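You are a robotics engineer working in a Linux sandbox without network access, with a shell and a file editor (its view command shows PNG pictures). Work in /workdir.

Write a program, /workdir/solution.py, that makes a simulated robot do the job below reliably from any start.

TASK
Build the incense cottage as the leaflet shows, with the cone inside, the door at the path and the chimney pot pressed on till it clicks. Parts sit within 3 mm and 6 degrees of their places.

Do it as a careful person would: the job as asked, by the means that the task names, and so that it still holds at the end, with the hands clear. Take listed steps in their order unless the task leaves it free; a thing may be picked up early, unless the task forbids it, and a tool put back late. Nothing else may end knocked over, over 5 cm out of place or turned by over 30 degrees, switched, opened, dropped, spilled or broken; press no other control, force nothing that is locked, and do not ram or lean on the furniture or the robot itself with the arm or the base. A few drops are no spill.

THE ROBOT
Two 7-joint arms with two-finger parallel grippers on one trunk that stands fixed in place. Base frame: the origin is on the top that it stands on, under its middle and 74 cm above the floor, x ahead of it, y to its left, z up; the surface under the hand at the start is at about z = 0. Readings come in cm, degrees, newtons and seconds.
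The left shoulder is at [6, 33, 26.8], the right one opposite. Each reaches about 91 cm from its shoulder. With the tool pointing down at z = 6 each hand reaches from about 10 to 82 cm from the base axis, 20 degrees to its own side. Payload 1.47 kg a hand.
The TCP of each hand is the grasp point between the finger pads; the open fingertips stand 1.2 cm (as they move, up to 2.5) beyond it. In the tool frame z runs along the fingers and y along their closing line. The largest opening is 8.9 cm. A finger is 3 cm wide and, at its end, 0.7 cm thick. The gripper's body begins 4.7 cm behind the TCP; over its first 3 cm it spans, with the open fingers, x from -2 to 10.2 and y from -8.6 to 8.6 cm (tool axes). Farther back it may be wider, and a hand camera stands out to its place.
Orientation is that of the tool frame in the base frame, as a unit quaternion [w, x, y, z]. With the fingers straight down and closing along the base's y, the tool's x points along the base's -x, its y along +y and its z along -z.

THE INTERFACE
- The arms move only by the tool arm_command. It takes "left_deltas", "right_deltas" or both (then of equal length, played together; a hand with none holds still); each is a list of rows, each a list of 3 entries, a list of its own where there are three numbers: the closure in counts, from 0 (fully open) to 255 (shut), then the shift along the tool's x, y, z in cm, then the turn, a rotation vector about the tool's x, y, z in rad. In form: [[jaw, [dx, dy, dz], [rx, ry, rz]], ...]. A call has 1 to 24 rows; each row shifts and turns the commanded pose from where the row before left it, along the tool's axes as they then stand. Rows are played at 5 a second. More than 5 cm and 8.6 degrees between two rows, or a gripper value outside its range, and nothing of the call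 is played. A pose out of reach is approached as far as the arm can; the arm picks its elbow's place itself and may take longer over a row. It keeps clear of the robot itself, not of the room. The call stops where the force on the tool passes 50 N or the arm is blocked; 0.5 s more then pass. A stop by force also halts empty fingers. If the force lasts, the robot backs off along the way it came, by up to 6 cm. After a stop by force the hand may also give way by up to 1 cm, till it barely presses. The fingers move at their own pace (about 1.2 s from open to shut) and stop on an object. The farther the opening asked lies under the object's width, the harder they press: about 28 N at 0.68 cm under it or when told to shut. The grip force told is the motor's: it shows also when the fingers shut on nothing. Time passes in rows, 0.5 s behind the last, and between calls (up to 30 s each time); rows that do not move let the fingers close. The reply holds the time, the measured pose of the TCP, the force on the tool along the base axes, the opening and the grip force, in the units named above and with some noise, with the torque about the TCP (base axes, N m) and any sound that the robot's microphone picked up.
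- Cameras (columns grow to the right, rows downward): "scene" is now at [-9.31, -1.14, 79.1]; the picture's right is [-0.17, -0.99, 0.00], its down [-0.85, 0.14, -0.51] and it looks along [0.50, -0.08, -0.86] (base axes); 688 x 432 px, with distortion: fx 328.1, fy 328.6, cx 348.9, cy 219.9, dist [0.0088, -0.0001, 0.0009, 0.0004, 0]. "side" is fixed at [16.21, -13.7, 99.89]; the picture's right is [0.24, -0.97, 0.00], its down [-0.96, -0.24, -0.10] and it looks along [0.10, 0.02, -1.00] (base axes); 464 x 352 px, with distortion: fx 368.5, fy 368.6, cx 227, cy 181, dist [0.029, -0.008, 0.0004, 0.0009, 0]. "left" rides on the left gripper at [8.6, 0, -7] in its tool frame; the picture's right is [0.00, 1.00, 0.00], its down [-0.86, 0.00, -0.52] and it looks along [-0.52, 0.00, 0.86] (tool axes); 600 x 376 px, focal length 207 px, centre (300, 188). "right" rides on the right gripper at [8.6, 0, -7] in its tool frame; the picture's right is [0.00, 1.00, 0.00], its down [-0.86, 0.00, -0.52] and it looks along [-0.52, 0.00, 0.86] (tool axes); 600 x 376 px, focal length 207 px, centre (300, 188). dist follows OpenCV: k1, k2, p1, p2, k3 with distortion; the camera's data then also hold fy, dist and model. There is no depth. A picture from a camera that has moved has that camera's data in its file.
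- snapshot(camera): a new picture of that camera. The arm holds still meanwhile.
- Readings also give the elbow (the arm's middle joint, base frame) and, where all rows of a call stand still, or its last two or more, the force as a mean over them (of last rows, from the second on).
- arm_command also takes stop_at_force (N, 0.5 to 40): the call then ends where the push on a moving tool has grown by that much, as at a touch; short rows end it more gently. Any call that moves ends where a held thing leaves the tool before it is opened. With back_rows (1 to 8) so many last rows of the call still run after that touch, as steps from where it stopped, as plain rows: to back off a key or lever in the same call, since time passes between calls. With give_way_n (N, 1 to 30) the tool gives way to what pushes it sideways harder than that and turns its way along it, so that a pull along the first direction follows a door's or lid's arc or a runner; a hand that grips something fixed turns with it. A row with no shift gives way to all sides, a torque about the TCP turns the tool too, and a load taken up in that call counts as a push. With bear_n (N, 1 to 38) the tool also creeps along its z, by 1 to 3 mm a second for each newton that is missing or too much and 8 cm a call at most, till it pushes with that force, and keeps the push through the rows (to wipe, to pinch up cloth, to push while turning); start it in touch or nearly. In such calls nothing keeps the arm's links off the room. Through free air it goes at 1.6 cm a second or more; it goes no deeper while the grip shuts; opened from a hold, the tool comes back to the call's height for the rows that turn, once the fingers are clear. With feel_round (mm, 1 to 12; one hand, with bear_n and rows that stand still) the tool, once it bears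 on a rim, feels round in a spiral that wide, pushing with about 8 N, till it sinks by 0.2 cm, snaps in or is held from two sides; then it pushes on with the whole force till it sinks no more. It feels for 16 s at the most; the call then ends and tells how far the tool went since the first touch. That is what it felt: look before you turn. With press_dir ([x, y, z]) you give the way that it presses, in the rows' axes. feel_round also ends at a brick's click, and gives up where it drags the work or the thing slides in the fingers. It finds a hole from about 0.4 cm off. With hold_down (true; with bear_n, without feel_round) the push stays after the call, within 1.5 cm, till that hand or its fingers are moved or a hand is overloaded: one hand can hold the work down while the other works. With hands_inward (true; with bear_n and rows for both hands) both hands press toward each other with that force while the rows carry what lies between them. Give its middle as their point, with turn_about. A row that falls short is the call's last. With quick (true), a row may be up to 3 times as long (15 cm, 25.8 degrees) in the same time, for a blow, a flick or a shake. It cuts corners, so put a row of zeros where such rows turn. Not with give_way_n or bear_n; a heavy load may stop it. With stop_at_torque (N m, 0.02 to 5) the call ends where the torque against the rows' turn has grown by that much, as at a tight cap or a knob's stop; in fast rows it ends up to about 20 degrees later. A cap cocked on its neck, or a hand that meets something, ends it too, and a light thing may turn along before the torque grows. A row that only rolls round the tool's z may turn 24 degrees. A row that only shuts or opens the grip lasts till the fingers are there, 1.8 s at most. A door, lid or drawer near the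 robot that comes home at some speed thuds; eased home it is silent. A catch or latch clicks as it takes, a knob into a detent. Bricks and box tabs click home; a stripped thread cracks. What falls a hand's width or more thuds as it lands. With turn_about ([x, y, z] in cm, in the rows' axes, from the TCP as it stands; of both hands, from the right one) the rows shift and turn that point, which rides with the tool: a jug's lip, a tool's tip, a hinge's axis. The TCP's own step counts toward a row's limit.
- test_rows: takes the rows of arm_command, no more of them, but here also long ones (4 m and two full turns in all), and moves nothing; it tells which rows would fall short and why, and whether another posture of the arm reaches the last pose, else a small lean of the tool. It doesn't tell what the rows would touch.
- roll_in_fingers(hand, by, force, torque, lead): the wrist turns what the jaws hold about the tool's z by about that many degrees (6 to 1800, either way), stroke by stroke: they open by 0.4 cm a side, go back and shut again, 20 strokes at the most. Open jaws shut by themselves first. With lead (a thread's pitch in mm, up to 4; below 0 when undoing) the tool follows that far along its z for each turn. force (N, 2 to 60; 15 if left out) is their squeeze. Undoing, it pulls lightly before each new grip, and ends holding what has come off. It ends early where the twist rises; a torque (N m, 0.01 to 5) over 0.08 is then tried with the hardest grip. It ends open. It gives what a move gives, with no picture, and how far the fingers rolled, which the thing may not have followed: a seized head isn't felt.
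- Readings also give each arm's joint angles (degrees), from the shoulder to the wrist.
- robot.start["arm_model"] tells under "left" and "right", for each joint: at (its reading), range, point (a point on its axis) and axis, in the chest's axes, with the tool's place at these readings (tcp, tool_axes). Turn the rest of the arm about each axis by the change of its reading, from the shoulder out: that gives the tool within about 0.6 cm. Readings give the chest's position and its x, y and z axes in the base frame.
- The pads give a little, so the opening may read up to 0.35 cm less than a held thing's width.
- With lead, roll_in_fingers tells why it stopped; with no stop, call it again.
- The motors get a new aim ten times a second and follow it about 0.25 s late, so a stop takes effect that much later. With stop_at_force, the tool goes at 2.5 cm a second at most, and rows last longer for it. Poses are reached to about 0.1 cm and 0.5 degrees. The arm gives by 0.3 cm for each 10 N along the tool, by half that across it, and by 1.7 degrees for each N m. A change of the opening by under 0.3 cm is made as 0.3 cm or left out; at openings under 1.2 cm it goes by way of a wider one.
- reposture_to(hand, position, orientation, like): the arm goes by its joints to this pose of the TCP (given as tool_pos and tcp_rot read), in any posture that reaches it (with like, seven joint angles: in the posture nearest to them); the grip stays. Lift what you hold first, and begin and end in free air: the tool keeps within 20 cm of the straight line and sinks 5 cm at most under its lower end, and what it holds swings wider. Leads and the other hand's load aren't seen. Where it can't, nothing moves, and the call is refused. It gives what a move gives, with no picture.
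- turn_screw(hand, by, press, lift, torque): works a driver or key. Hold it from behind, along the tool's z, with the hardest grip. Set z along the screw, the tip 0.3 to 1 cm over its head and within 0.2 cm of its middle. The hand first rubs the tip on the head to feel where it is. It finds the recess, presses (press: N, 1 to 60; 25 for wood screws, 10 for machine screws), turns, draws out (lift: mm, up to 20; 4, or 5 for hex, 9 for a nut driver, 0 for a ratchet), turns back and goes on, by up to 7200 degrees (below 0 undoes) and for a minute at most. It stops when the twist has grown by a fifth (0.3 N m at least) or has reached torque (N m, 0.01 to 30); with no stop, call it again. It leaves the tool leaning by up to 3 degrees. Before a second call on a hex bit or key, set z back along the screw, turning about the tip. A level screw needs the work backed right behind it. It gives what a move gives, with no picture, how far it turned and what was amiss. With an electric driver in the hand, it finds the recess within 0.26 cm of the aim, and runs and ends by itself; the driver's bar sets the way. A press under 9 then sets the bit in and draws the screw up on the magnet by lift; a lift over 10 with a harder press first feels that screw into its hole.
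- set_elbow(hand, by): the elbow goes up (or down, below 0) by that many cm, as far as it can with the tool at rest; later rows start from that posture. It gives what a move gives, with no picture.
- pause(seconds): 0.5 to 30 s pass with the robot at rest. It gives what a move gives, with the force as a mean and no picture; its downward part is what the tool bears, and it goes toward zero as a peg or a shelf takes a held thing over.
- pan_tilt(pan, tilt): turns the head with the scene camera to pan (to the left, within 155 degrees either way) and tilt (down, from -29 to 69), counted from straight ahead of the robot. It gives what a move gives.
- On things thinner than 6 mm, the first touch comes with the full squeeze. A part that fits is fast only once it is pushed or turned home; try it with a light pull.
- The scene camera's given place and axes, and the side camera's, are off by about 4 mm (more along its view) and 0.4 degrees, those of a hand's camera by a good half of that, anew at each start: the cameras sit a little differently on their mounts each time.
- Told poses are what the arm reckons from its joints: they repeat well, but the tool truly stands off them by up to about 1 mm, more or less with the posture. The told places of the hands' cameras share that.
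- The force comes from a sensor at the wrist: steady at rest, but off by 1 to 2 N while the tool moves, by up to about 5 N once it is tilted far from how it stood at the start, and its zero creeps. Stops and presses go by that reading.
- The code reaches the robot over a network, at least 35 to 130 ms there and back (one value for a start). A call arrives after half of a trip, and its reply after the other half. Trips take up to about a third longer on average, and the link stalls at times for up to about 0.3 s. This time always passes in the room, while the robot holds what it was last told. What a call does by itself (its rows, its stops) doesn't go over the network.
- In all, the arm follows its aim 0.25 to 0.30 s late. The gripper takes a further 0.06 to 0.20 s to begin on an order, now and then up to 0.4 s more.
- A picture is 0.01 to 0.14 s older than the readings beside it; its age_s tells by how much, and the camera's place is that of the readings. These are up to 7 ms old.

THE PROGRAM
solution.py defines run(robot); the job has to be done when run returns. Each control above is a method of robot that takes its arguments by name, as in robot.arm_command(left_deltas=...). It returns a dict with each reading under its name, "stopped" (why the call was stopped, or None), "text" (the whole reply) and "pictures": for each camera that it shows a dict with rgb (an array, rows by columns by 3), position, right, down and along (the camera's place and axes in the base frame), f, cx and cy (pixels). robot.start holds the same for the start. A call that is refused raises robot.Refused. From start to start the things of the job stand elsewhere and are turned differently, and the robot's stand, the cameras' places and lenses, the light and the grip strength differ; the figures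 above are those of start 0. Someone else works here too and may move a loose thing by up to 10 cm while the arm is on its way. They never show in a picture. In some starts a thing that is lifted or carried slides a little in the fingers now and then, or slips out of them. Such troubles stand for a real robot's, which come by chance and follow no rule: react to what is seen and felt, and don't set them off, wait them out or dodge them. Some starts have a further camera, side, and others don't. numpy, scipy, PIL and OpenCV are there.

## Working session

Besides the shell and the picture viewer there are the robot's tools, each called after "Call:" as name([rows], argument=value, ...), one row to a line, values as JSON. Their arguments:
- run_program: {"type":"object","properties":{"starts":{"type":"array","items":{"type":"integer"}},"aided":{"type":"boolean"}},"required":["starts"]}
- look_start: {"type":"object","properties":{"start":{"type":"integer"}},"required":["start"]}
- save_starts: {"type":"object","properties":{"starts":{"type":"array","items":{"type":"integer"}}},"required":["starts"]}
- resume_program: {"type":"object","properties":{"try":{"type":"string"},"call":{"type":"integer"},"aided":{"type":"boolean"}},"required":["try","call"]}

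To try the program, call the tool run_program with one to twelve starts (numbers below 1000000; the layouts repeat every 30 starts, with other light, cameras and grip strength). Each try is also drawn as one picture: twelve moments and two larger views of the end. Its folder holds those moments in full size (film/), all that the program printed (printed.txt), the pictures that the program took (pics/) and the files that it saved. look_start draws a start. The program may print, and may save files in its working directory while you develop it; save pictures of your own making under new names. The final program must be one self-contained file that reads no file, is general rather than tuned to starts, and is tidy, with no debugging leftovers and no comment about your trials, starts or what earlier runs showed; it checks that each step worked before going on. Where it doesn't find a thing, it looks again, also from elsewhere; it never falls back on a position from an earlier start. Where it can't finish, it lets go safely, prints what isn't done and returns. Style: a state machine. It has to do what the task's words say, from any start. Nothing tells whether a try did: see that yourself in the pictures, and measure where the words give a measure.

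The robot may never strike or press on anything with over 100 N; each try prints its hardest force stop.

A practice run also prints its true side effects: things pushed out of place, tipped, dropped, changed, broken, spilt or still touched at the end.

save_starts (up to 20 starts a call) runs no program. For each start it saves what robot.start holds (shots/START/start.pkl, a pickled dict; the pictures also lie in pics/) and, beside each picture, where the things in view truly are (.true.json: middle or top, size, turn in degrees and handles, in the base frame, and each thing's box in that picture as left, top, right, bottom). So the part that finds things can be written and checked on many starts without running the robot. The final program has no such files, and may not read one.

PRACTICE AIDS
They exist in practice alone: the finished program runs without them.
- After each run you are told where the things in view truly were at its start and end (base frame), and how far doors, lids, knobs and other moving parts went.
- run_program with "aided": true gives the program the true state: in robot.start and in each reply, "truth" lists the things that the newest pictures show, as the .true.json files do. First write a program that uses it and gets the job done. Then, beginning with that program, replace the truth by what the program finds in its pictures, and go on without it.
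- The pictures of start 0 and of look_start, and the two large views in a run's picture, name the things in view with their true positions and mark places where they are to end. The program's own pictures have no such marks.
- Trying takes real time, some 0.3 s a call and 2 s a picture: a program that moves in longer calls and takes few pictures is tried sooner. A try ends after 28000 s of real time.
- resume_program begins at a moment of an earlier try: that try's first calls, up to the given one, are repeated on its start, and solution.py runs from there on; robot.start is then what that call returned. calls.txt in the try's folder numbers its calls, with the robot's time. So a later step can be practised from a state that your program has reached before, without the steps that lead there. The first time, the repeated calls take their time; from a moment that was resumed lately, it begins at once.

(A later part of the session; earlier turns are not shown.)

```bash
cd /workdir && cat src/g_task.py
```

```text
# ------------------------------------------------------------------- the job

HIGH = 33.0

# How a held part may be off, along the pads, across them and upward.
SLID = (0.025, 0.1, 0.3, 0.01, 0.001, 0.015)
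SWUNG = (0.15, 0.1, 0.5, 0.01, 0.15, 0.015)

# Where a part is tried next when it meets a rim, along the pads and across them.
OFFSETS = [(0, 0), (0, 0), (0.15, 0), (-0.15, 0), (0, 0.15), (0, -0.15), (0.35, 0), (-0.35, 0)]


class Builder:
    """The state machine. Each state is a method that does one step, checks it, and gives the next state."""

    def __init__(self, robot):
        self.link = Link(robot)
        self.arm, self.idle_arm = Arm(self.link, "right"), Arm(self.link, "left")
        self.bench = Bench()
        self.planner = Planner(self.bench, self.arm)
        self.pictures = []
        self.part = self.grasp = self.seat = self.spin = self.gripped = self.in_hand = None
        self.holding = self.clicked = False
        self.tries = collections.Counter()

    def run(self):
        state = self.make_room
        while state:
            state = state()

    # ---- helpers

    def again(self, step, limit):
        """Count a try of this step for the present part; gives whether it is still allowed."""
        self.tries[self.part, step] += 1
        return self.tries[self.part, step] <= limit

    def way_to(self, goal):
        load = (self.part, self.in_hand) if self.holding else None
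        return self.planner.way(self.arm.aim, goal, self.arm.opening, load)

    def travel(self, goal):
        """Gives whether the hand got there."""
        stopped = self.arm.follow(self.way_to(goal), settle=True)
        distance, angle = apart(self.arm.tool, goal)
        if stopped or distance > 0.6 or angle > 3:
            log("TRAVEL FAILED", stopped, distance, angle)
            self.arm.aim = self.arm.tool
            self.arm.leave_column()
            return False
        return True

    def views_round(self, point, height, rolls=(50, 135, 220, 305)):
        """Tool poses for a look down at a point, from several sides."""
        x, y, _ = point - self.arm.shoulder
        turns = [pointing_down(np.degrees(np.arctan2(y, x)) + roll)
                 for roll in sorted(rolls, reverse=self.arm.polar(self.arm.aim)[3] > 180)]
        views = [at_height(pose(point - 3 * turn[:, 0], turn), height) for turn in turns]
        return [self.planner.lifted_clear(view, self.arm.opening) for view in views]

    @staticmethod
    def high_views():
        return [pose((x, y, HIGH), pointing_down(yaw)) for x, y, yaw in
                ((40, -12, 180), (36, -38, 150), (34, 8, 220), (34, -22, 100), (34, -2, 270))]

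    def look_from(self, views):
        """Pictures from those of the views that the arm can take up."""
        for view in views:
            if self.arm.reaches(thin_way(self.way_to(view))) and self.travel(view):
                picture = self.arm.look()
                if self.holding:
                    picture.cover(self.part.shape, picture.tool @ inverse(self.in_hand), 15)
                yield picture

    def rise(self, at):
        """How far over its grasp the fingers are clear of the part at this pose."""
        tips = carry(at @ self.grasp.tool, hand(self.grasp.opening, False).corners)[:, 2].min()
        return carry(at, self.part.shape.corners)[:, 2].max() - tips + 2.5

    def hover(self):
        return max(7, self.rise(self.part.at))

    def measure(self, pictures):
        """Fit the part anew. Gives how far it is from where it was thought, or None if it is not there."""
        part, before = self.part, self.part.at
        if not self.bench.refit(part, pictures):
            return None
        if part.period == ROUND:
            part.at = pose(part.at[:3, 3], turn_onto(before[:3, 2], part.at[:3, 2]) @ before[:3, :3])
        return apart(before, part.at)[0]

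    def still_holds(self):
        self.holding = self.arm.opening > self.grasp.width - 0.55
        return self.holding

    def place(self, step=pose()):
        """The tool's pose with the held part in its seat, or at a step of its entry."""
        return self.seat.at @ step @ self.spin @ self.in_hand

    def shortfall(self):
        return self.arm.tool[2, 3] - self.place()[2, 3]

    def pads(self):
        """A frame where the pads grip, with axes along them, across them, and upward."""
        tool = self.arm.tool
        across = unit(tool[:3, 1] * (1, 1, 0))
        return pose(carry(tool, (tip_reach(self.arm.opening) - 0.8) * Z), np.column_stack([np.cross(across, Z), across, Z]))

    def held_pose(self, picture):
        """The held part's pose: as gripped, slid down or swung. The less it has moved, the likelier a fit is."""
        gripped, pads = picture.tool @ inverse(self.gripped), self.pads()
        slides = [raised(gripped, -z) for z in (0, 0.35, 0.7, 1.1, 1.5, 2.0)]
        swings = [nudged(at, pads, (0, 0, 0, 0, angle, 0)) for at in slides[::2] for angle in (-0.3, 0, 0.3)]
        rated = []
        for guesses, sigma, doubt in (slides, SLID, 0), (swings, SWUNG, 0.06):
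            for guess in guesses:
                score, at = judge([picture], self.part.shape, [guess], (), sigma, pads)
                distance, angle = apart(at, gripped)
                rated.append((score - doubt - 0.06 * distance - 0.012 * angle, at))
        score, at = max(rated, key=first)
        log("in hand", round(score, 2), (pads[:3, :3].T @ (carry(at, self.part.shape.middle) - carry(gripped, self.part.shape.middle))).round(2), np.degrees(pads[:3, :3].T @ rotvec(at[:3, :3] @ gripped[:3, :3].T)).round(1))
        return at

    # ---- states: getting to know the bench

    def make_room(self):
        """Lift both hands, and put the idle one aside."""
        idle = self.idle_arm
        self.arm.lift_to(HIGH)
        idle.lift_to(HIGH)
        idle.follow(idle.arc(idle.aim, pose((24, 64, HIGH), pointing_down(240))))
        return self.find_base

    def find_base(self):
        """Look down on the bench, from one place after another, till the base shows."""
        base = self.bench.base
        for picture in self.look_from(self.high_views()):
            self.bench.move(base, None)
            self.bench.find(base, [picture])
            if base.at is not None:
                return self.calibrate
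        return self.give_up("the base was not found")

    def calibrate(self):
        """Look at the base from four sides, to learn how the hand's camera sits."""
        arm, base = self.arm, self.bench.base
        pictures = list(self.look_from(self.views_round(base.at[:3, 3], 17)))
        others = self.bench.known(base)
        if len(pictures) > 2:
            at = calibrate(arm.camera, pictures, base.at, others)
            score = min(evidence([picture], BASE, at, others) or 0 for picture in pictures)
            log("calibrated", arm.name, arm.camera.correction.round(3), arm.camera.grey.round(), round(score, 2))
            if score > FOUND:
                self.bench.move(base, at)
                self.pictures = pictures
                return self.survey
        arm.camera = Camera()
        return self.find_base if self.again("calibrate", 3) else self.give_up("the camera could not be calibrated")

    def survey(self):
        """Look over the bench and bring what is known up to date; look from more places while a thing is missing."""
        bench, pictures, held = self.bench, self.pictures, self.part if self.holding else None
        rounds = [self.high_views()[:3], self.high_views()[3:]]
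        if held:
            held.at = held.last = None
        else:
            rounds.append(self.views_round(self.arm.tool[:3, 3], 24))
            self.arm.lift_to(24)
            self.arm.set_opening(FULL_OPENING)
        for views in rounds:
            pictures += self.look_from(views)
            if not pictures:
                continue
            if bench.leaflet_foot is None:
                bench.find_leaflet(pictures)
            bench.update(pictures, held)
            for part in bench.parts:
                if part.at is None and part is not held and bench.base.at is not None and self.part:
                    bench.find_fallen(part, pictures)
            if all(thing.at is not None or thing is held for thing in [bench.base, *bench.parts]):
                break
        self.pictures = []
        if bench.base.at is None:
            return self.give_up("the base was not found")
        return self.carry if held else self.choose

    # ---- states: fetching a part

    def choose(self):
        """Take up the next part in the leaflet's order."""
        self.part = next((part for part in self.bench.parts if not part.placed or (part.shape is POT and not self.clicked)), None)
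        if self.part is None:
            return self.inspect
        if self.part.placed:
            return self.press
        if not self.again("choose", 16):
            return self.give_up(f"the {self.part.name} could not be put in place")
        if self.part.at is None:
            return self.survey if self.again("survey", 3) else self.give_up(f"the {self.part.name} was not found")
        return self.plan if self.part.upright and not self.part.near_seat else self.examine

    def examine(self):
        """Look from close by at a part that has fallen, or may have left its seat, to learn just how it lies."""
        part = self.part
        middle = carry(part.at, part.shape.middle)
        pictures = list(self.look_from(self.views_round(middle, middle[2] + 12)))
        if pictures and part.near_seat and self.bench.refit(self.bench.base, pictures) and self.bench.check_seat(part, pictures):
            return self.choose
        if pictures:
            self.bench.find_fallen(part, pictures)
        self.pictures = pictures
        return self.survey if part.at is None else self.plan

    def plan(self):
        """Choose a grasp and a seat such that the arm reaches both where the part is and where it goes."""
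        part, arm = self.part, self.arm
        for cost, self.grasp, self.seat, self.spin in self.planner.choices(part):
            self.in_hand = self.grasp.tool
            pick = part.at @ self.in_hand
            over, entry = raised(pick, self.hover()), [self.place(step) for step in self.seat.entry]
            there = self.planner.way(arm.aim, over, self.grasp.opening)
            back = self.planner.way(over, entry[0], self.grasp.width, (part, self.in_hand), False)
            ok = arm.reaches(thin_way(there) + descent(pick, self.hover()) + thin_way(back) + [self.place()])
            log("option", round(cost, 1), self.seat.host.name, "righting" * self.grasp.righting, "tilts", round(between(pick[:3, 2], -Z)), round(between(self.place()[:3, 2], -Z)), "rolls", arm.polar(pick)[3].round(), arm.polar(self.place())[3].round(), ok)
            if ok:
                return self.approach
            self.planner.failed.append(pick)
        return self.give_up(f"the hand cannot get at the {part.name}")

    def approach(self):
        """Hover over the part and measure it from there."""
        part, arm = self.part, self.arm
        pick = part.at @ self.grasp.tool
        arrived = self.travel(raised(pick, self.hover()))
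        if arrived:
            arm.set_opening(self.grasp.opening)
        if not (arrived and arm.reaches(descent(pick, self.hover()))):
            log("NO DESCENT")
            self.planner.failed.append(pick)
            arm.leave_column()
            return self.choose
        self.pictures = ([] if part.upright else self.pictures) + [arm.look()]
        moved = self.measure(self.pictures)
        if moved is None:
            self.bench.move(part, None)
            self.pictures = []
            return self.survey
        return self.take if moved < 0.6 else self.choose

    def take(self):
        """Go down round the part, measure it once more, grip it and lift it."""
        part, arm = self.part, self.arm
        pick = part.at @ self.grasp.tool
        over = raised(pick, self.rise(part.at))
        stopped = (arm.follow([at_height(pick, arm.aim[2, 3]), raised(over, -1.5)], step=1.5)
                   or arm.follow([pick], step=0.4, settle=True, stop_at_force=6))
        moved = None if stopped else self.measure(self.pictures + [arm.look()])
        self.pictures = []
        if moved is not None and moved < 0.5:
            pick = part.at @ self.grasp.tool
            if apart(pick, arm.tool)[0] > 0.12:
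                arm.follow([pick], step=0.2, settle=True, stop_at_force=6)
            self.gripped = self.in_hand = inverse(part.at) @ arm.tool
            arm.set_opening(0)
            log("gripped", arm.opening, arm.reading("ft_force"), (inverse(self.in_hand) @ self.grasp.tool)[:3, 3].round(3))
            if -0.45 < arm.opening - self.grasp.width < 0.25:
                self.holding, self.clicked = True, self.clicked and part.shape is not POT
                self.tries[part, "insert"] = 0
                arm.follow([raised(arm.aim, 1.5)], step=0.5)
                return self.carry
            arm.set_opening(self.grasp.opening)
        log("TAKE FAILED", stopped, moved)
        self.planner.failed.append(pick)
        if arm.follow([over]):
            arm.leave_column()
        return self.survey

    def carry(self):
        """Bring the part to just over its seat."""
        if not self.still_holds():
            return self.lost
        arrived = self.seat.host.at is not None and self.travel(self.place(self.seat.entry[0]))
        if not self.still_holds():
            return self.lost
        if arrived:
            return self.align
        return self.survey if self.again("carry", 3) else self.give_up(f"the {self.part.name} could not be brought over")

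    def lost(self):
        """The part has slipped out: let it come to rest, then look for it."""
        log("LOST", self.part.name, self.arm.tool[:3, 3])
        self.part.at = self.part.last = None
        self.link.call("pause", seconds=2)
        return self.survey

    # ---- states: fitting a part

    def align(self):
        """Measure the seat, and how the part sits in the fingers."""
        part, bench = self.part, self.bench
        picture = self.arm.look()
        part.at = picture.tool @ inverse(self.in_hand)
        hosts = [bench.base] * (self.seat is part.seat) + [self.seat.host] * (self.seat.host.shape in (ROOF, *RACKS))
        if any(bench.refit(host, [picture]) is False for host in hosts):
            return self.survey if self.again("align", 3) else self.give_up(f"the seat of the {part.name} is not seen")
        self.in_hand = inverse(self.held_pose(picture)) @ picture.tool
        return self.insert

    def insert(self):
        """Lower the part till it touches, and feel whether it went in."""
        part, arm, seat = self.part, self.arm, self.seat
        offset = self.pads()[:3, :3] @ (*OFFSETS[self.tries[part, "insert"]], 0)
        above, *entry, place = [shifted(self.place(step), offset) for step in [*seat.entry, pose()]]
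        self.link.heard.clear()
        arm.follow([above], step=1, settle=True)
        stopped = (arm.follow(entry, step=0.25, turn=1.5, settle=True, stop_at_force=4)
                   or arm.follow([raised(place, 1.2), raised(place, -1.8)], step=0.16, stop_at_force=6))
        log("insert", bool(stopped), "short", (self.pads()[:3, :3].T @ (arm.tool[:3, 3] - place[:3, 3])).round(2), self.link.heard)
        if self.still_holds() and seat.host is not self.bench.table and SEATED < self.shortfall() < 1.4:
            arm.feel_round()
            log("FELT", (self.pads()[:3, :3].T @ (arm.tool[:3, 3] - place[:3, 3])).round(2))
        self.clicked |= part.shape is POT and "snap" in self.link.heard
        if not self.still_holds():
            return self.lost
        if abs(self.shortfall()) < SEATED or seat.host is self.bench.table:
            return self.release
        return self.settle if self.shortfall() < 2 else self.retry

    def settle(self):
        """The hand stopped too high or too low: look whether the part is in its seat, and has slid in the fingers."""
        goal = self.seat.at @ self.spin
        score, at = judge([self.arm.look()], self.part.shape, [raised(goal, z) for z in (0, 0.4, 0.85)],
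                          self.bench.known(self.part), SWUNG, self.pads())
        log("over seat", round(score, 2), (self.pads()[:3, :3].T @ (at[:3, 3] - goal[:3, 3])).round(2))
        return self.release if score > STILL_THERE and apart(at, goal)[0] < 1.5 * SEATED else self.retry

    def retry(self):
        """Lift the part off, to try a little aside."""
        above = self.place(self.seat.entry[0])
        self.arm.follow([at_height(self.arm.aim, above[2, 3]), above], step=1, settle=True)
        if not self.still_holds():
            return self.lost
        return self.align if self.again("insert", len(OFFSETS) - 1) else self.give_up(f"the {self.part.name} does not go in")

    def release(self):
        """Let go and draw back."""
        part, arm, seat = self.part, self.arm, self.seat
        arm.set_opening(self.grasp.opening)
        self.holding, part.at = False, seat.at @ self.spin
        arm.follow([raised(arm.aim, self.rise(part.at))], step=1.5, settle=True)
        return self.verify

    def verify(self):
        """Look at the part from two sides, to see that it stands in its seat, and its neighbours in theirs."""
        part, arm, bench = self.part, self.arm, self.bench
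        roll, middle = arm.polar(arm.aim)[3], carry(part.at, part.shape.middle)
        views = self.views_round(middle, middle[2] + 11, [roll + 70 * np.sign(180 - roll)])
        pictures = [arm.look(), *self.look_from(views)]
        if self.seat is not part.seat:
            return self.choose if bench.refit(part, pictures) else self.survey
        bench.refit(bench.base, pictures)
        bench.check_built(pictures)
        bench.check_seat(part, pictures)
        return self.choose

    def press(self):
        """Press the pot on with the shut fingertips, harder and harder, till it clicks."""
        part, arm = self.part, self.arm
        top = pose(carry(part.at, (POT.corners[:, 2].max() + tip_reach(0)) * Z), pointing_down(yaw_and_lean(arm.aim)[0]))
        self.travel(raised(top, 2.5))
        arm.set_opening(0)
        arm.follow([raised(top, 0.7)], step=1, settle=True)
        self.link.heard.clear()
        idle = arm.force
        arm.follow([raised(top, -0.5)], step=0.12, stop_at_force=3)
        touch = arm.tool
        while not self.link.heard and (arm.force - idle)[2] < 40 and arm.aim[2, 3] > top[2, 3] - 3.5:
            drift = (arm.tool - touch)[:3, 3] * (1, 1, 0)
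            stopped = arm.follow([shifted(arm.aim, -0.2 * Z - 0.7 * drift)], step=0.1)
            log("press", (arm.tool - top)[:3, 3].round(2), arm.force - idle, self.link.heard)
            if stopped:
                break
        self.clicked = "snap" in self.link.heard
        arm.follow([at_height(top, arm.aim[2, 3] + 1.5), raised(top, 3)], step=0.5, settle=True)
        return self.choose if self.clicked or self.again("press", 2) else self.give_up("the chimney pot did not click")

    # ---- states: the end

    def inspect(self):
        """Look at the cottage from two sides; a part that is not in its place is fitted anew."""
        bench = self.bench
        self.arm.lift_to(24)
        self.arm.set_opening(FULL_OPENING)
        pictures = list(self.look_from(self.views_round(bench.base.at[:3, 3], 24, (90, 180, 270))))
        if not pictures or not bench.refit(bench.base, pictures):
            return self.survey if self.again("inspect", 2) else self.give_up("the cottage could not be looked over")
        bench.check_built(pictures)
        return self.finish if all(part.placed for part in bench.parts) else self.choose

    def give_up(self, why):
        """Set down what is held, and say what is left undone."""
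        arm = self.arm
        if self.holding:
            self.part.at = arm.tool @ inverse(self.in_hand)
            for seat in self.planner.free_places(self.part, pose(turn=self.part.at[:3, :3]))[:10]:
                over = raised(seat.at @ self.in_hand, self.part.shape.radius + 1)
                if arm.reaches(thin_way(self.way_to(over))) and self.travel(over):
                    break
            arm.follow([at_height(arm.aim, 0)], step=0.4, stop_at_force=5)
            arm.set_opening(self.grasp.opening)
        left = [part.name for part in self.bench.parts if not part.placed]
        print(f"Not done: {why}." + (f" Not in place: {', '.join(left)}." if left else ""))
        return self.finish

    def finish(self):
        self.arm.lift_to(HIGH)
        return None


def run(robot):
    Builder(robot).run()
```

```bash
cd /workdir && cat src/d_motion.py src/e_bench.py
```

```text
# -------------------------------------------------------------------- moving

DOWN = np.diag([-1.0, 1.0, -1.0])
STILL = [0.0, 0.0, 0.0]
WRIST = 24.7


def pointing_down(yaw):
    return rot(Z, yaw) @ DOWN


def yaw_and_lean(at):
    """Split a tool's orientation into a yaw and, after it, a lean about a level axis (a rotation vector)."""
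    axis = np.cross(-Z, at[:3, 2])
    lean = unit(axis) * np.radians(between(-Z, at[:3, 2]))
    return yaw_of(Rotation.from_rotvec(-lean).as_matrix() @ at[:3, :3] @ DOWN), lean


def blend(a, b, share):
    turn = Rotation.from_rotvec(share * rotvec(a[:3, :3].T @ b[:3, :3])).as_matrix()
    return pose(a[:3, 3] + share * (b[:3, 3] - a[:3, 3]), a[:3, :3] @ turn)


def at_height(at, z):
    return shifted(at, (z - at[2, 3]) * Z)


def raised(at, by):
    return shifted(at, by * Z)


def descent(goal, height):
    return [raised(goal, z) for z in np.linspace(height, 0, 5)[1:]]


def thin_way(poses):
    return [poses[k] for k in np.unique(np.linspace(0, len(poses) - 1, 8).round().astype(int))]


class Link:
    """The robot, its latest readings, and the sounds that it has heard."""

    def __init__(self, robot):
        self.robot, self.readings = robot, robot.start
        self.heard = []

    def call(self, control, **arguments):
        self.readings = getattr(self.robot, control)(**arguments)
        self.heard += re.findall("[a-z]+", str(self.readings.get("heard") or ""))
        return self.readings


class Arm:
    """One arm with its hand and camera. aim is the pose that it was last told."""

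    def __init__(self, link, name):
        self.link, self.name = link, name
        self.side = 1 if name == "left" else -1
        self.shoulder = np.array([6.0, 33.0 * self.side, 26.8])
        self.camera = Camera()
        self.aim = self.tool
        self.jaw = 0
        self.settled = False

    def reading(self, what):
        return self.link.readings[f"{self.name}_{what}"]

    @property
    def tool(self):
        w, x, y, z = self.reading("tcp_rot")
        return pose(self.reading("tool_pos"), Rotation.from_quat([x, y, z, w]).as_matrix())

    @property
    def opening(self):
        return self.reading("opening")

    @property
    def force(self):
        return np.array(self.reading("ft_force"))

    def rows(self, start, poses, step, turn):
        """Rows that lead from start through the poses, none longer than step and turn."""
        rows = []
        for goal in poses:
            distance, angle = apart(start, goal)
            count = max(1, int(np.ceil(max(distance / step, angle / turn) - 1e-6)))
            way = [blend(start, goal, k / count) for k in range(count + 1)]
            for a, b in zip(way, way[1:]):
                move = inverse(a) @ b
                rows.append([self.jaw, move[:3, 3].tolist(), rotvec(move[:3, :3]).tolist()])
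            start = goal
        return rows

    def play(self, rows, **options):
        return self.link.call("arm_command", **{self.name + "_deltas": rows}, **options)

    def follow(self, poses, step=3.0, turn=8.0, settle=False, **options):
        """Move through the poses. Gives why the move was stopped, or None."""
        rows = self.rows(self.aim, poses, step, turn) + [[self.jaw, STILL, STILL]] * (2 if settle else 0)
        for k in range(0, len(rows), 24):
            stopped = self.play(rows[k:k + 24], **options)["stopped"]
            if stopped:
                self.aim, self.settled = self.tool, False
                return stopped
        self.aim, self.settled = poses[-1], settle
        distance, angle = apart(self.aim, self.tool)
        if distance > 0.8 + 0.06 * norm(self.force) or angle > 6:
            log("SHORT", round(distance, 2), round(angle, 1))
            self.aim = self.tool
            return "fell short"
        if settle and distance < 0.4 and angle < 2:
            self.aim = blend(self.aim, self.tool, 0.6)
        return None

    def feel_round(self):
        """Feel for the hole with a held part that bears on its rim."""
        self.play([[self.jaw, STILL, STILL]] * 2, bear_n=8, feel_round=4, press_dir=(-self.tool[2, :3]).tolist())
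        self.aim, self.settled = self.tool, False

    def lift_to(self, z):
        self.follow([at_height(self.aim, max(z, self.aim[2, 3]))])

    def leave_column(self):
        """Draw away from the arm's own column: close by it, the arm goes neither up nor down."""
        out = (self.tool[:3, 3] - self.shoulder) * (1, 1, 0)
        if norm(out) < 14:
            self.follow([shifted(self.tool, 1.5 * (unit(out) + Z))])

    def set_opening(self, opening):
        self.jaw = int(np.clip(round(255 * (1 - opening / FULL_OPENING)), 0, 255))
        self.play([[self.jaw, STILL, STILL]])

    def look(self):
        if not self.settled:
            self.link.call("pause", seconds=0.5)
            self.settled = True
        data = self.link.robot.snapshot(camera=self.name)["pictures"][self.name]
        return Picture(data, self.camera, self.tool, self.opening)

    def polar(self, at):
        """A tool pose seen from the shoulder: bearing, radius and height of the wrist, roll, and lean.

        Roll is the tool's yaw less the bearing; the last joint allows it from about 0 to 360.
        """
        yaw, lean = yaw_and_lean(at)
        wrist = at[:3, 3] - WRIST * at[:3, 2] - self.shoulder
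        bearing = np.degrees(np.arctan2(wrist[1], wrist[0]))
        return np.array([bearing, norm(wrist[:2]), at[2, 3], (yaw - bearing) % 360, *lean])

    def arc(self, start, goal, from_here=True):
        """Poses from start to goal that swing round the shoulder and keep the last joint within its range."""
        a, b = self.polar(start), self.polar(goal)
        if from_here:
            a[3] -= 360 * round((a[3] - 180 - self.side * self.reading("joint angles")[6]) / 360)
        turn = abs(b[0] + b[3] - a[0] - a[3]) + np.degrees(norm(b[4:] - a[4:]))
        count = int(max(apart(start, goal)[0] / 2.7, turn / 7.5)) + 1
        poses = []
        for k in range(1, count + 1):
            bearing, radius, z, roll, *lean = a + (b - a) * k / count
            axes = Rotation.from_rotvec(lean).as_matrix() @ pointing_down(bearing + roll)
            poses.append(at_height(pose(self.shoulder + radius * rot(Z, bearing)[:, 0] + WRIST * axes[:, 2], axes), z))
        return poses

    def strain(self, at):
        """A cost for how near a pose is to the ends of the arm's reach or of the last joint's range."""
        stretch = norm(at[:3, 3] - WRIST * at[:3, 2] - self.shoulder)
        radius = norm((at[:3, 3] - self.shoulder)[:2])
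        off_middle = abs(self.polar(at)[3] - 170)
        return ((max(0, stretch - 64) ** 2 + max(0, 28 - stretch) ** 2) / 12 + max(0, 15 - radius) ** 2 / 3
                + max(0, off_middle - 125) ** 2 / 150)

    def reaches(self, poses):
        """Whether the arm can follow these poses from where it is."""
        rows = self.rows(self.aim, poses, 100, 100)
        try:
            return "fall short" not in self.link.robot.test_rows(**{self.name + "_deltas": rows})["text"]
        except self.link.robot.Refused:
            return False


# ----------------------------------------------------------------- the bench

ROUND = 10


class Thing:
    """A thing on the bench. It looks the same after a turn by period.

    at is its pose, where that is known; else last is where it was when it went missing.
    """

    def __init__(self, name, shape, period, at=None):
        self.name, self.shape, self.period, self.at, self.last = name, shape, period, at, None
        self.placed = False

    @property
    def upright(self):
        return between(self.at[:3, 2], Z) < 1e-1

    def spins(self, step=None):
        return [flat(0, 0, 0, yaw) for yaw in range(0, 360, step or self.period)]

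    def rests(self):
        """The poses in which it may be found standing, at x = y = 0."""
        return [flat(0, 0, RACK_TOP if self.shape in TABS else 0, yaw) for yaw in range(0, min(self.period, 180), 10)]

    def tumbles(self):
        """Poses of all kinds, with its middle over x = y = 0, in which it may have come to rest after a fall."""
        turns = [rot(Z, yaw) @ rot(X, lean) @ rot(Y if self.shape in TABS else Z, spin)
                 for lean in (20, 45, 70, 90) + ((0,) if self.shape in TABS else (0, 120, 150, 180))
                 for yaw in range(0, 360, 20 if lean % 180 or self.period > ROUND else 360)
                 for spin in range(0, 360 if self.shape in TABS else self.period, 45)]
        return [pose(z * Z - turn @ self.shape.middle, turn) for turn in turns for z in np.arange(0.5, 15, 1.0)
                if z + ((self.shape.corners - self.shape.middle) @ turn[2]).min() > -1.0]

    def flips(self):
        """Turns about its middle after which its outline is much the same."""
        turns = [rot(Y, angle) for angle in (90, 180, 270) if self.shape in (CUP, POT, *OPENINGS)]
        turns += [rot(X, angle) for angle in (90, 270) if self.shape in (CUP, POT)]
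        return [pose()] + [pose(self.shape.middle, turn) @ pose(-self.shape.middle) for turn in turns]


STRAIGHT = [(0, 0, 2.3, 0), (0, 0, 1.6, 0)]
CORNER_BY_CORNER = [(0, 0, 8.6, 0), (-0.3, 0, 7.8, 8), (-0.3, 0, 6.6, 8), (0.2, 0, 6.6, 8), (0.3, 0, 6.0, 0),
                    (0, 0, 5.7, 0), (0, 0, 1.6, 0)]


def from_aside(y):
    return [(0, y, 8.6, 0), (0, y, 1.6, 0), (0, 0, 1.6, 0)]


class Seat:
    """A place for a part on a host. The part comes in through the entry's steps: x, y, z and a lean about y."""

    def __init__(self, host, local, entry=STRAIGHT):
        self.host, self.local = host, local
        self.entry = [pose((x, y, z), rot(Y, lean)) for x, y, z, lean in entry]

    @property
    def at(self):
        return self.host.at @ self.local


class Part(Thing):
    """A part with its seat in the cottage. It is gripped across width, the fingertips at the height tips."""

    def __init__(self, name, shape, period, seat, width, tips):
        super().__init__(name, shape, period)
        self.seat, self.width, self.tips = seat, width, tips

    @property
    def near_seat(self):
        return self.seat.host.at is not None and norm(self.at[:3, 3] - self.seat.at[:3, 3]) < 2


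TABLE = Shape(None, [box(-100, 100, -100, 100, -5, 0)], step=50)
LEAFLET = Shape(None, [plate([(0, 0), (12, 26.5), (20, 26.5), (20, 0)], 140)], step=6)
UNKNOWN = Shape(None, [box(-30, 30, 0, 40, 0, 12)], step=6)
POLE = Shape(None, [turned((8, 0), (8, 19)), box(-12, 3, -3, 3, 0, 60)], step=4)
COLUMN = Shape(None, [turned((6.4, 0), (6.4, 1.5)), turned((5.2, 0), (5.2, 30))], step=3)
ROBOT = [(POLE, pose()), (COLUMN, pose((6, 33, 0))), (COLUMN, pose((6, -33, 0)))]
KEEP_OUT = Shape(None, [turned((7.4, 0), (7.4, 12))], step=3), pose((6, -33, 0))
FOUND, STILL_THERE = 0.6, 0.45
SEATED = 0.3


def is_free(shape, at, others):
    """Whether none of the other things is in the way of this pose."""
    points = carry(at, shape.middle + 0.7 * (thin_out(shape.skin, 60) - shape.middle))
    return all((other.depth(carry(inverse(other_at), points)) < 0.1).mean() < 0.35 for other, other_at in others)


def is_borne(shape, at, others):
    """Whether this pose touches the table or one of the other things."""
    return carry(at, shape.corners)[:, 2].min() < 0.6 or any(gap(shape, at, *other) < 0.6 for other in others)


def judge(pictures, shape, guesses, others, sigma, frame=None):
    """Fit a shape from each of the guesses; gives the best evidence (0 if nothing is seen), and that pose."""
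    fits = [fit(pictures, shape, guess, others, sigma, frame) for guess in guesses]
    return max(((evidence(pictures, shape, at, others) or 0, at) for at in fits), key=first, default=(0, None))


class Bench:
    """What is known of the things on the bench. The parts are listed in the leaflet's order."""

    def __init__(self):
        self.table = Thing("table", TABLE, 360, pose())
        self.base = base = Thing("base", BASE, 360)
        self.racks = [Thing("rack", shape, 360) for shape in RACKS]
        self.leaflet_foot = None
        x, y = HOUSE

        def on_base(name, shape, u, v, yaw, entry=STRAIGHT, tips=3.9):
            return Part(name, shape, 180, Seat(base, flat(u, v, BASE_TOP, yaw), entry), THICK, tips)

        cup = Part("burner cup", CUP, ROUND, Seat(base, flat(x, y, BASE_TOP - 0.9, 0)), 2.76, 1.1)
        roof = Part("roof", ROOF, 180, Seat(base, flat(x, y, BASE_TOP + WALL_HEIGHT - 0.6, 0)), 2.6, 4.5)
        self.parts = [
            cup,
            Part("incense cone", CONE, ROUND, Seat(cup, flat(0, 0, 1.5, 0)), 1.4, 0.95),
            on_base("two-window wall", WINDOW_WALL, x, y + 3.55, 0),
            on_base("outer end wall", END_WALL, x - 4.75, y, 90, from_aside(0.3)),
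            on_base("inner end wall", END_WALL, x + 4.75, y, 90, from_aside(-0.3)),
            on_base("door wall", DOOR_WALL, x, y - 3.55, 0, CORNER_BY_CORNER),
            roof,
            Part("chimney pot", POT, ROUND, Seat(roof, flat(0, 0, 6.4, 0)), 2.4, 0.5),
            on_base("short fir", SHORT_FIR, 7.6, -2.5, 0, tips=2.6),
            on_base("tall fir", TALL_FIR, 6.8, 4.0, 0, tips=4.4)]
        self.things = [base, *self.racks, *self.parts]

    def known(self, *but):
        """Shape and pose of each thing whose pose is known, but for some."""
        return [(thing.shape, thing.at) for thing in self.things if thing.at is not None and thing not in but]

    def leaflet(self):
        return [(LEAFLET, pose((self.leaflet_foot, 0, 0)))] if self.leaflet_foot else []

    def obstacles(self, *but):
        missing = [thing for thing in self.things if thing.at is None and thing.last is not None and thing not in but]
        return self.known(*but) + [(thing.shape, thing.last) for thing in missing] + self.leaflet()

    def unknown(self):
        """The stretches of bench on both sides of the kit, where other things may stand."""
        ys = [y for shape, at in self.known() for y in carry(at, shape.corners)[:, 1]] or [0]
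        return [(UNKNOWN, flat(30, max(ys) + 2, 0, 0)), (UNKNOWN, flat(30, min(ys) - 2, 0, 180))]

    def move(self, thing, at):
        """Note a thing's new pose, or None; the parts that are built onto it go along."""
        thing.at, thing.last = at, thing.last if thing.at is None else thing.at
        for part in self.parts:
            if part.placed and part.seat.host is thing:
                self.move(part, None if at is None else part.seat.at)

    def refit(self, thing, pictures):
        """Look for a thing near its last pose. Gives whether it is there, or None if that place is not in view.

        Heights are measured only where the pictures can tell them: of a wide thing, or from several places.
        """
        others = self.known(thing)
        if evidence(pictures, thing.shape, thing.at, others) is None:
            return None
        sigma = ANYHOW if not thing.upright else UPRIGHT if thing is self.base or len(pictures) > 1 else STANDING
        score, at = judge(pictures, thing.shape, [thing.at], others, sigma)
        log("refit", thing.name, round(score, 2), (at[:3, 3] - thing.at[:3, 3]).round(2), round(apart(at, thing.at)[1], 1))
        if score > STILL_THERE:
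            self.move(thing, at)
        return score > STILL_THERE

    def search(self, thing, pictures):
        alike = [known for known in self.known(thing) if known[0].colour == thing.shape.colour]
        return Search(pictures, thing.shape, alike + self.leaflet())

    def area(self):
        return (-4, (self.leaflet_foot or 64) + 1), (-62, 38)

    def find(self, thing, pictures):
        """Search for a thing that stands. Other missing parts of its colour that turn up are noted too."""
        rivals = [thing] if thing is self.base else [p for p in self.parts if p.shape.colour == thing.shape.colour]
        for guess in self.search(thing, pictures).poses(thing.rests(), self.area(), STANDING, 3 + len(rivals)):
            missing = {other.shape: other for other in reversed(rivals) if other.at is None}
            if missing and is_free(thing.shape, guess, self.known()):
                guesses = [guess @ spin for spin in thing.spins(180)] if thing.period == 360 else [guess]
                score, at, shape = max(((*judge(pictures, shape, guesses, self.known(), UPRIGHT), shape)
                                        for shape in missing), key=first)
                log("candidate", thing.name, round(score, 2), at[:3, 3].round(1))
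                if score > FOUND and is_free(shape, at, self.known()):
                    self.move(missing[shape], at)

    def find_fallen(self, part, pictures):
        """Search for a part that may lie in any way: near its last pose, if it has one."""
        area = self.area() if part.at is None else [(v - 2.5, v + 2.5) for v in carry(part.at, part.shape.middle)[:2]]
        others = self.known(part)
        guesses = [guess for guess in self.search(part, pictures).poses(part.tumbles(), area, ANYHOW, 8)
                   if is_free(part.shape, guess, others)][:4] + [part.at] * (part.at is not None)
        fits = [judge(pictures, part.shape, [guess @ flip], others, ANYHOW) for guess in guesses for flip in part.flips()]
        score, at = max((fit for fit in fits if is_borne(part.shape, fit[1], others)), key=first, default=(0, None))
        log("fallen", part.name, round(score, 2), at is not None and (carry(at, part.shape.middle).round(1), round(between(at[:3, 2], Z))))
        self.move(part, at if score > FOUND else None)

    def check_seat(self, part, pictures):
        """Whether a part is in its seat. If it is not, its pose is measured anew, as far as that can be done."""
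        goal, others = part.seat.at, self.known(part)
        seated = judge(pictures, part.shape, [goal], others, IN_SEAT)[0]
        guesses = [goal @ pose(0.5 * Z, rot(Y, lean)) for lean in (-15, 0, 15)] + [goal]
        score, at = judge(pictures, part.shape, guesses, others, ANYHOW)
        distance = norm(carry(at, part.shape.middle) - carry(goal, part.shape.middle))
        close = distance < SEATED and between(at[:3, 2], Z) < 5
        part.placed = seated > STILL_THERE and (close or seated > score - 0.08)
        log("seat" if part.placed else "UNSEATED", part.name, round(seated, 2), round(score, 2), round(distance, 2), round(between(at[:3, 2], Z), 1))
        self.move(part, at if score > STILL_THERE and not part.placed else goal)
        return part.placed

    def check_built(self, pictures):
        """Check the parts that are built in, as far as they show. The cup lies hidden round the cone."""
        for part in self.parts[1:]:
            if part.placed and part.at is not None and evidence(pictures, part.shape, part.at, self.known(part)) is not None:
                self.check_seat(part, pictures)

    def sort_walls(self, walls, pictures):
        """Tell these walls apart by their faces: of the poses found, each gets the one that matches best."""
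        places = [wall.at for wall in walls if wall.at is not None]
        matches = [face_match(pictures, at, [known for known in self.known() if known[1] is not at]) for at in places]
        log("faces", [np.round(list(m.values()), 2) for m in matches])
        order = max(itertools.permutations(walls, len(places)),
                    key=lambda order: sum(match[wall.shape] for wall, match in zip(order, matches)))
        for wall in walls:
            wall.at = places[order.index(wall)] if wall in order else None
        for wall in order:
            self.refit(wall, pictures)

    def find_rack(self, rack, pictures):
        """A rack is sought under the plates that stand in it."""
        guesses = [flat(*part.at[:2, 3], 0, yaw_of(part.at)) @ spin @ pose(-y * Y)
                   for part in self.parts if part.shape in TABS and part.at is not None and part.upright and not part.placed
                   for y, length in RACKS[rack.shape] if 0 < length - TABS[part.shape] < 0.3 for spin in part.spins()]
        votes = [sum(distance < 1 and angle < 20 for distance, angle in (apart(a, b) for b in guesses)) for a in guesses]
        score, at = judge(pictures, rack.shape, [g for g, v in zip(guesses, votes) if v == max(votes)], self.known(), UPRIGHT)
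        log("rack", votes, round(score, 2))
        if score > STILL_THERE:
            rack.at = at

    def update(self, pictures, held=None):
        """Check all things against the pictures, and search for those that are missing."""
        for thing in self.things:
            if thing.at is not None and not thing.placed and self.refit(thing, pictures) is False:
                self.move(thing, None)
        if self.base.at is None:
            self.find(self.base, pictures)
        self.check_built(pictures)
        missing = [part for part in self.parts if part.at is None and part is not held and self.base.at is not None]
        for part in missing:
            part.placed = False
            if part.at is None:
                self.find(part, pictures)
        self.sort_walls([part for part in missing if part.shape in OPENINGS], pictures)
        for rack in self.racks:
            if rack.at is None:
                self.find_rack(rack, pictures)

    def find_leaflet(self, pictures):
        """The leaflet's foot is where the bench turns pale, beyond the base."""
        xs = np.arange(carry(self.base.at, BASE.corners)[:, 0].max() + 2, 70, 0.25)
        points = np.array([[(x, self.base.at[1, 3] + y, 0) for y in range(-12, 13)] for x in xs])
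        pale, seen = 0, 0
        for picture in pictures:
            pixels = picture.project(points)
            pale = pale + (picture.at(picture.colour("pale"), pixels) * picture.shows(pixels)).sum(axis=1)
            seen = seen + picture.shows(pixels).sum(axis=1)
        beyond = np.flatnonzero(pale > 0.4 * seen + 1)
        self.leaflet_foot = xs[beyond[0]] if len(beyond) else xs[-1]
```

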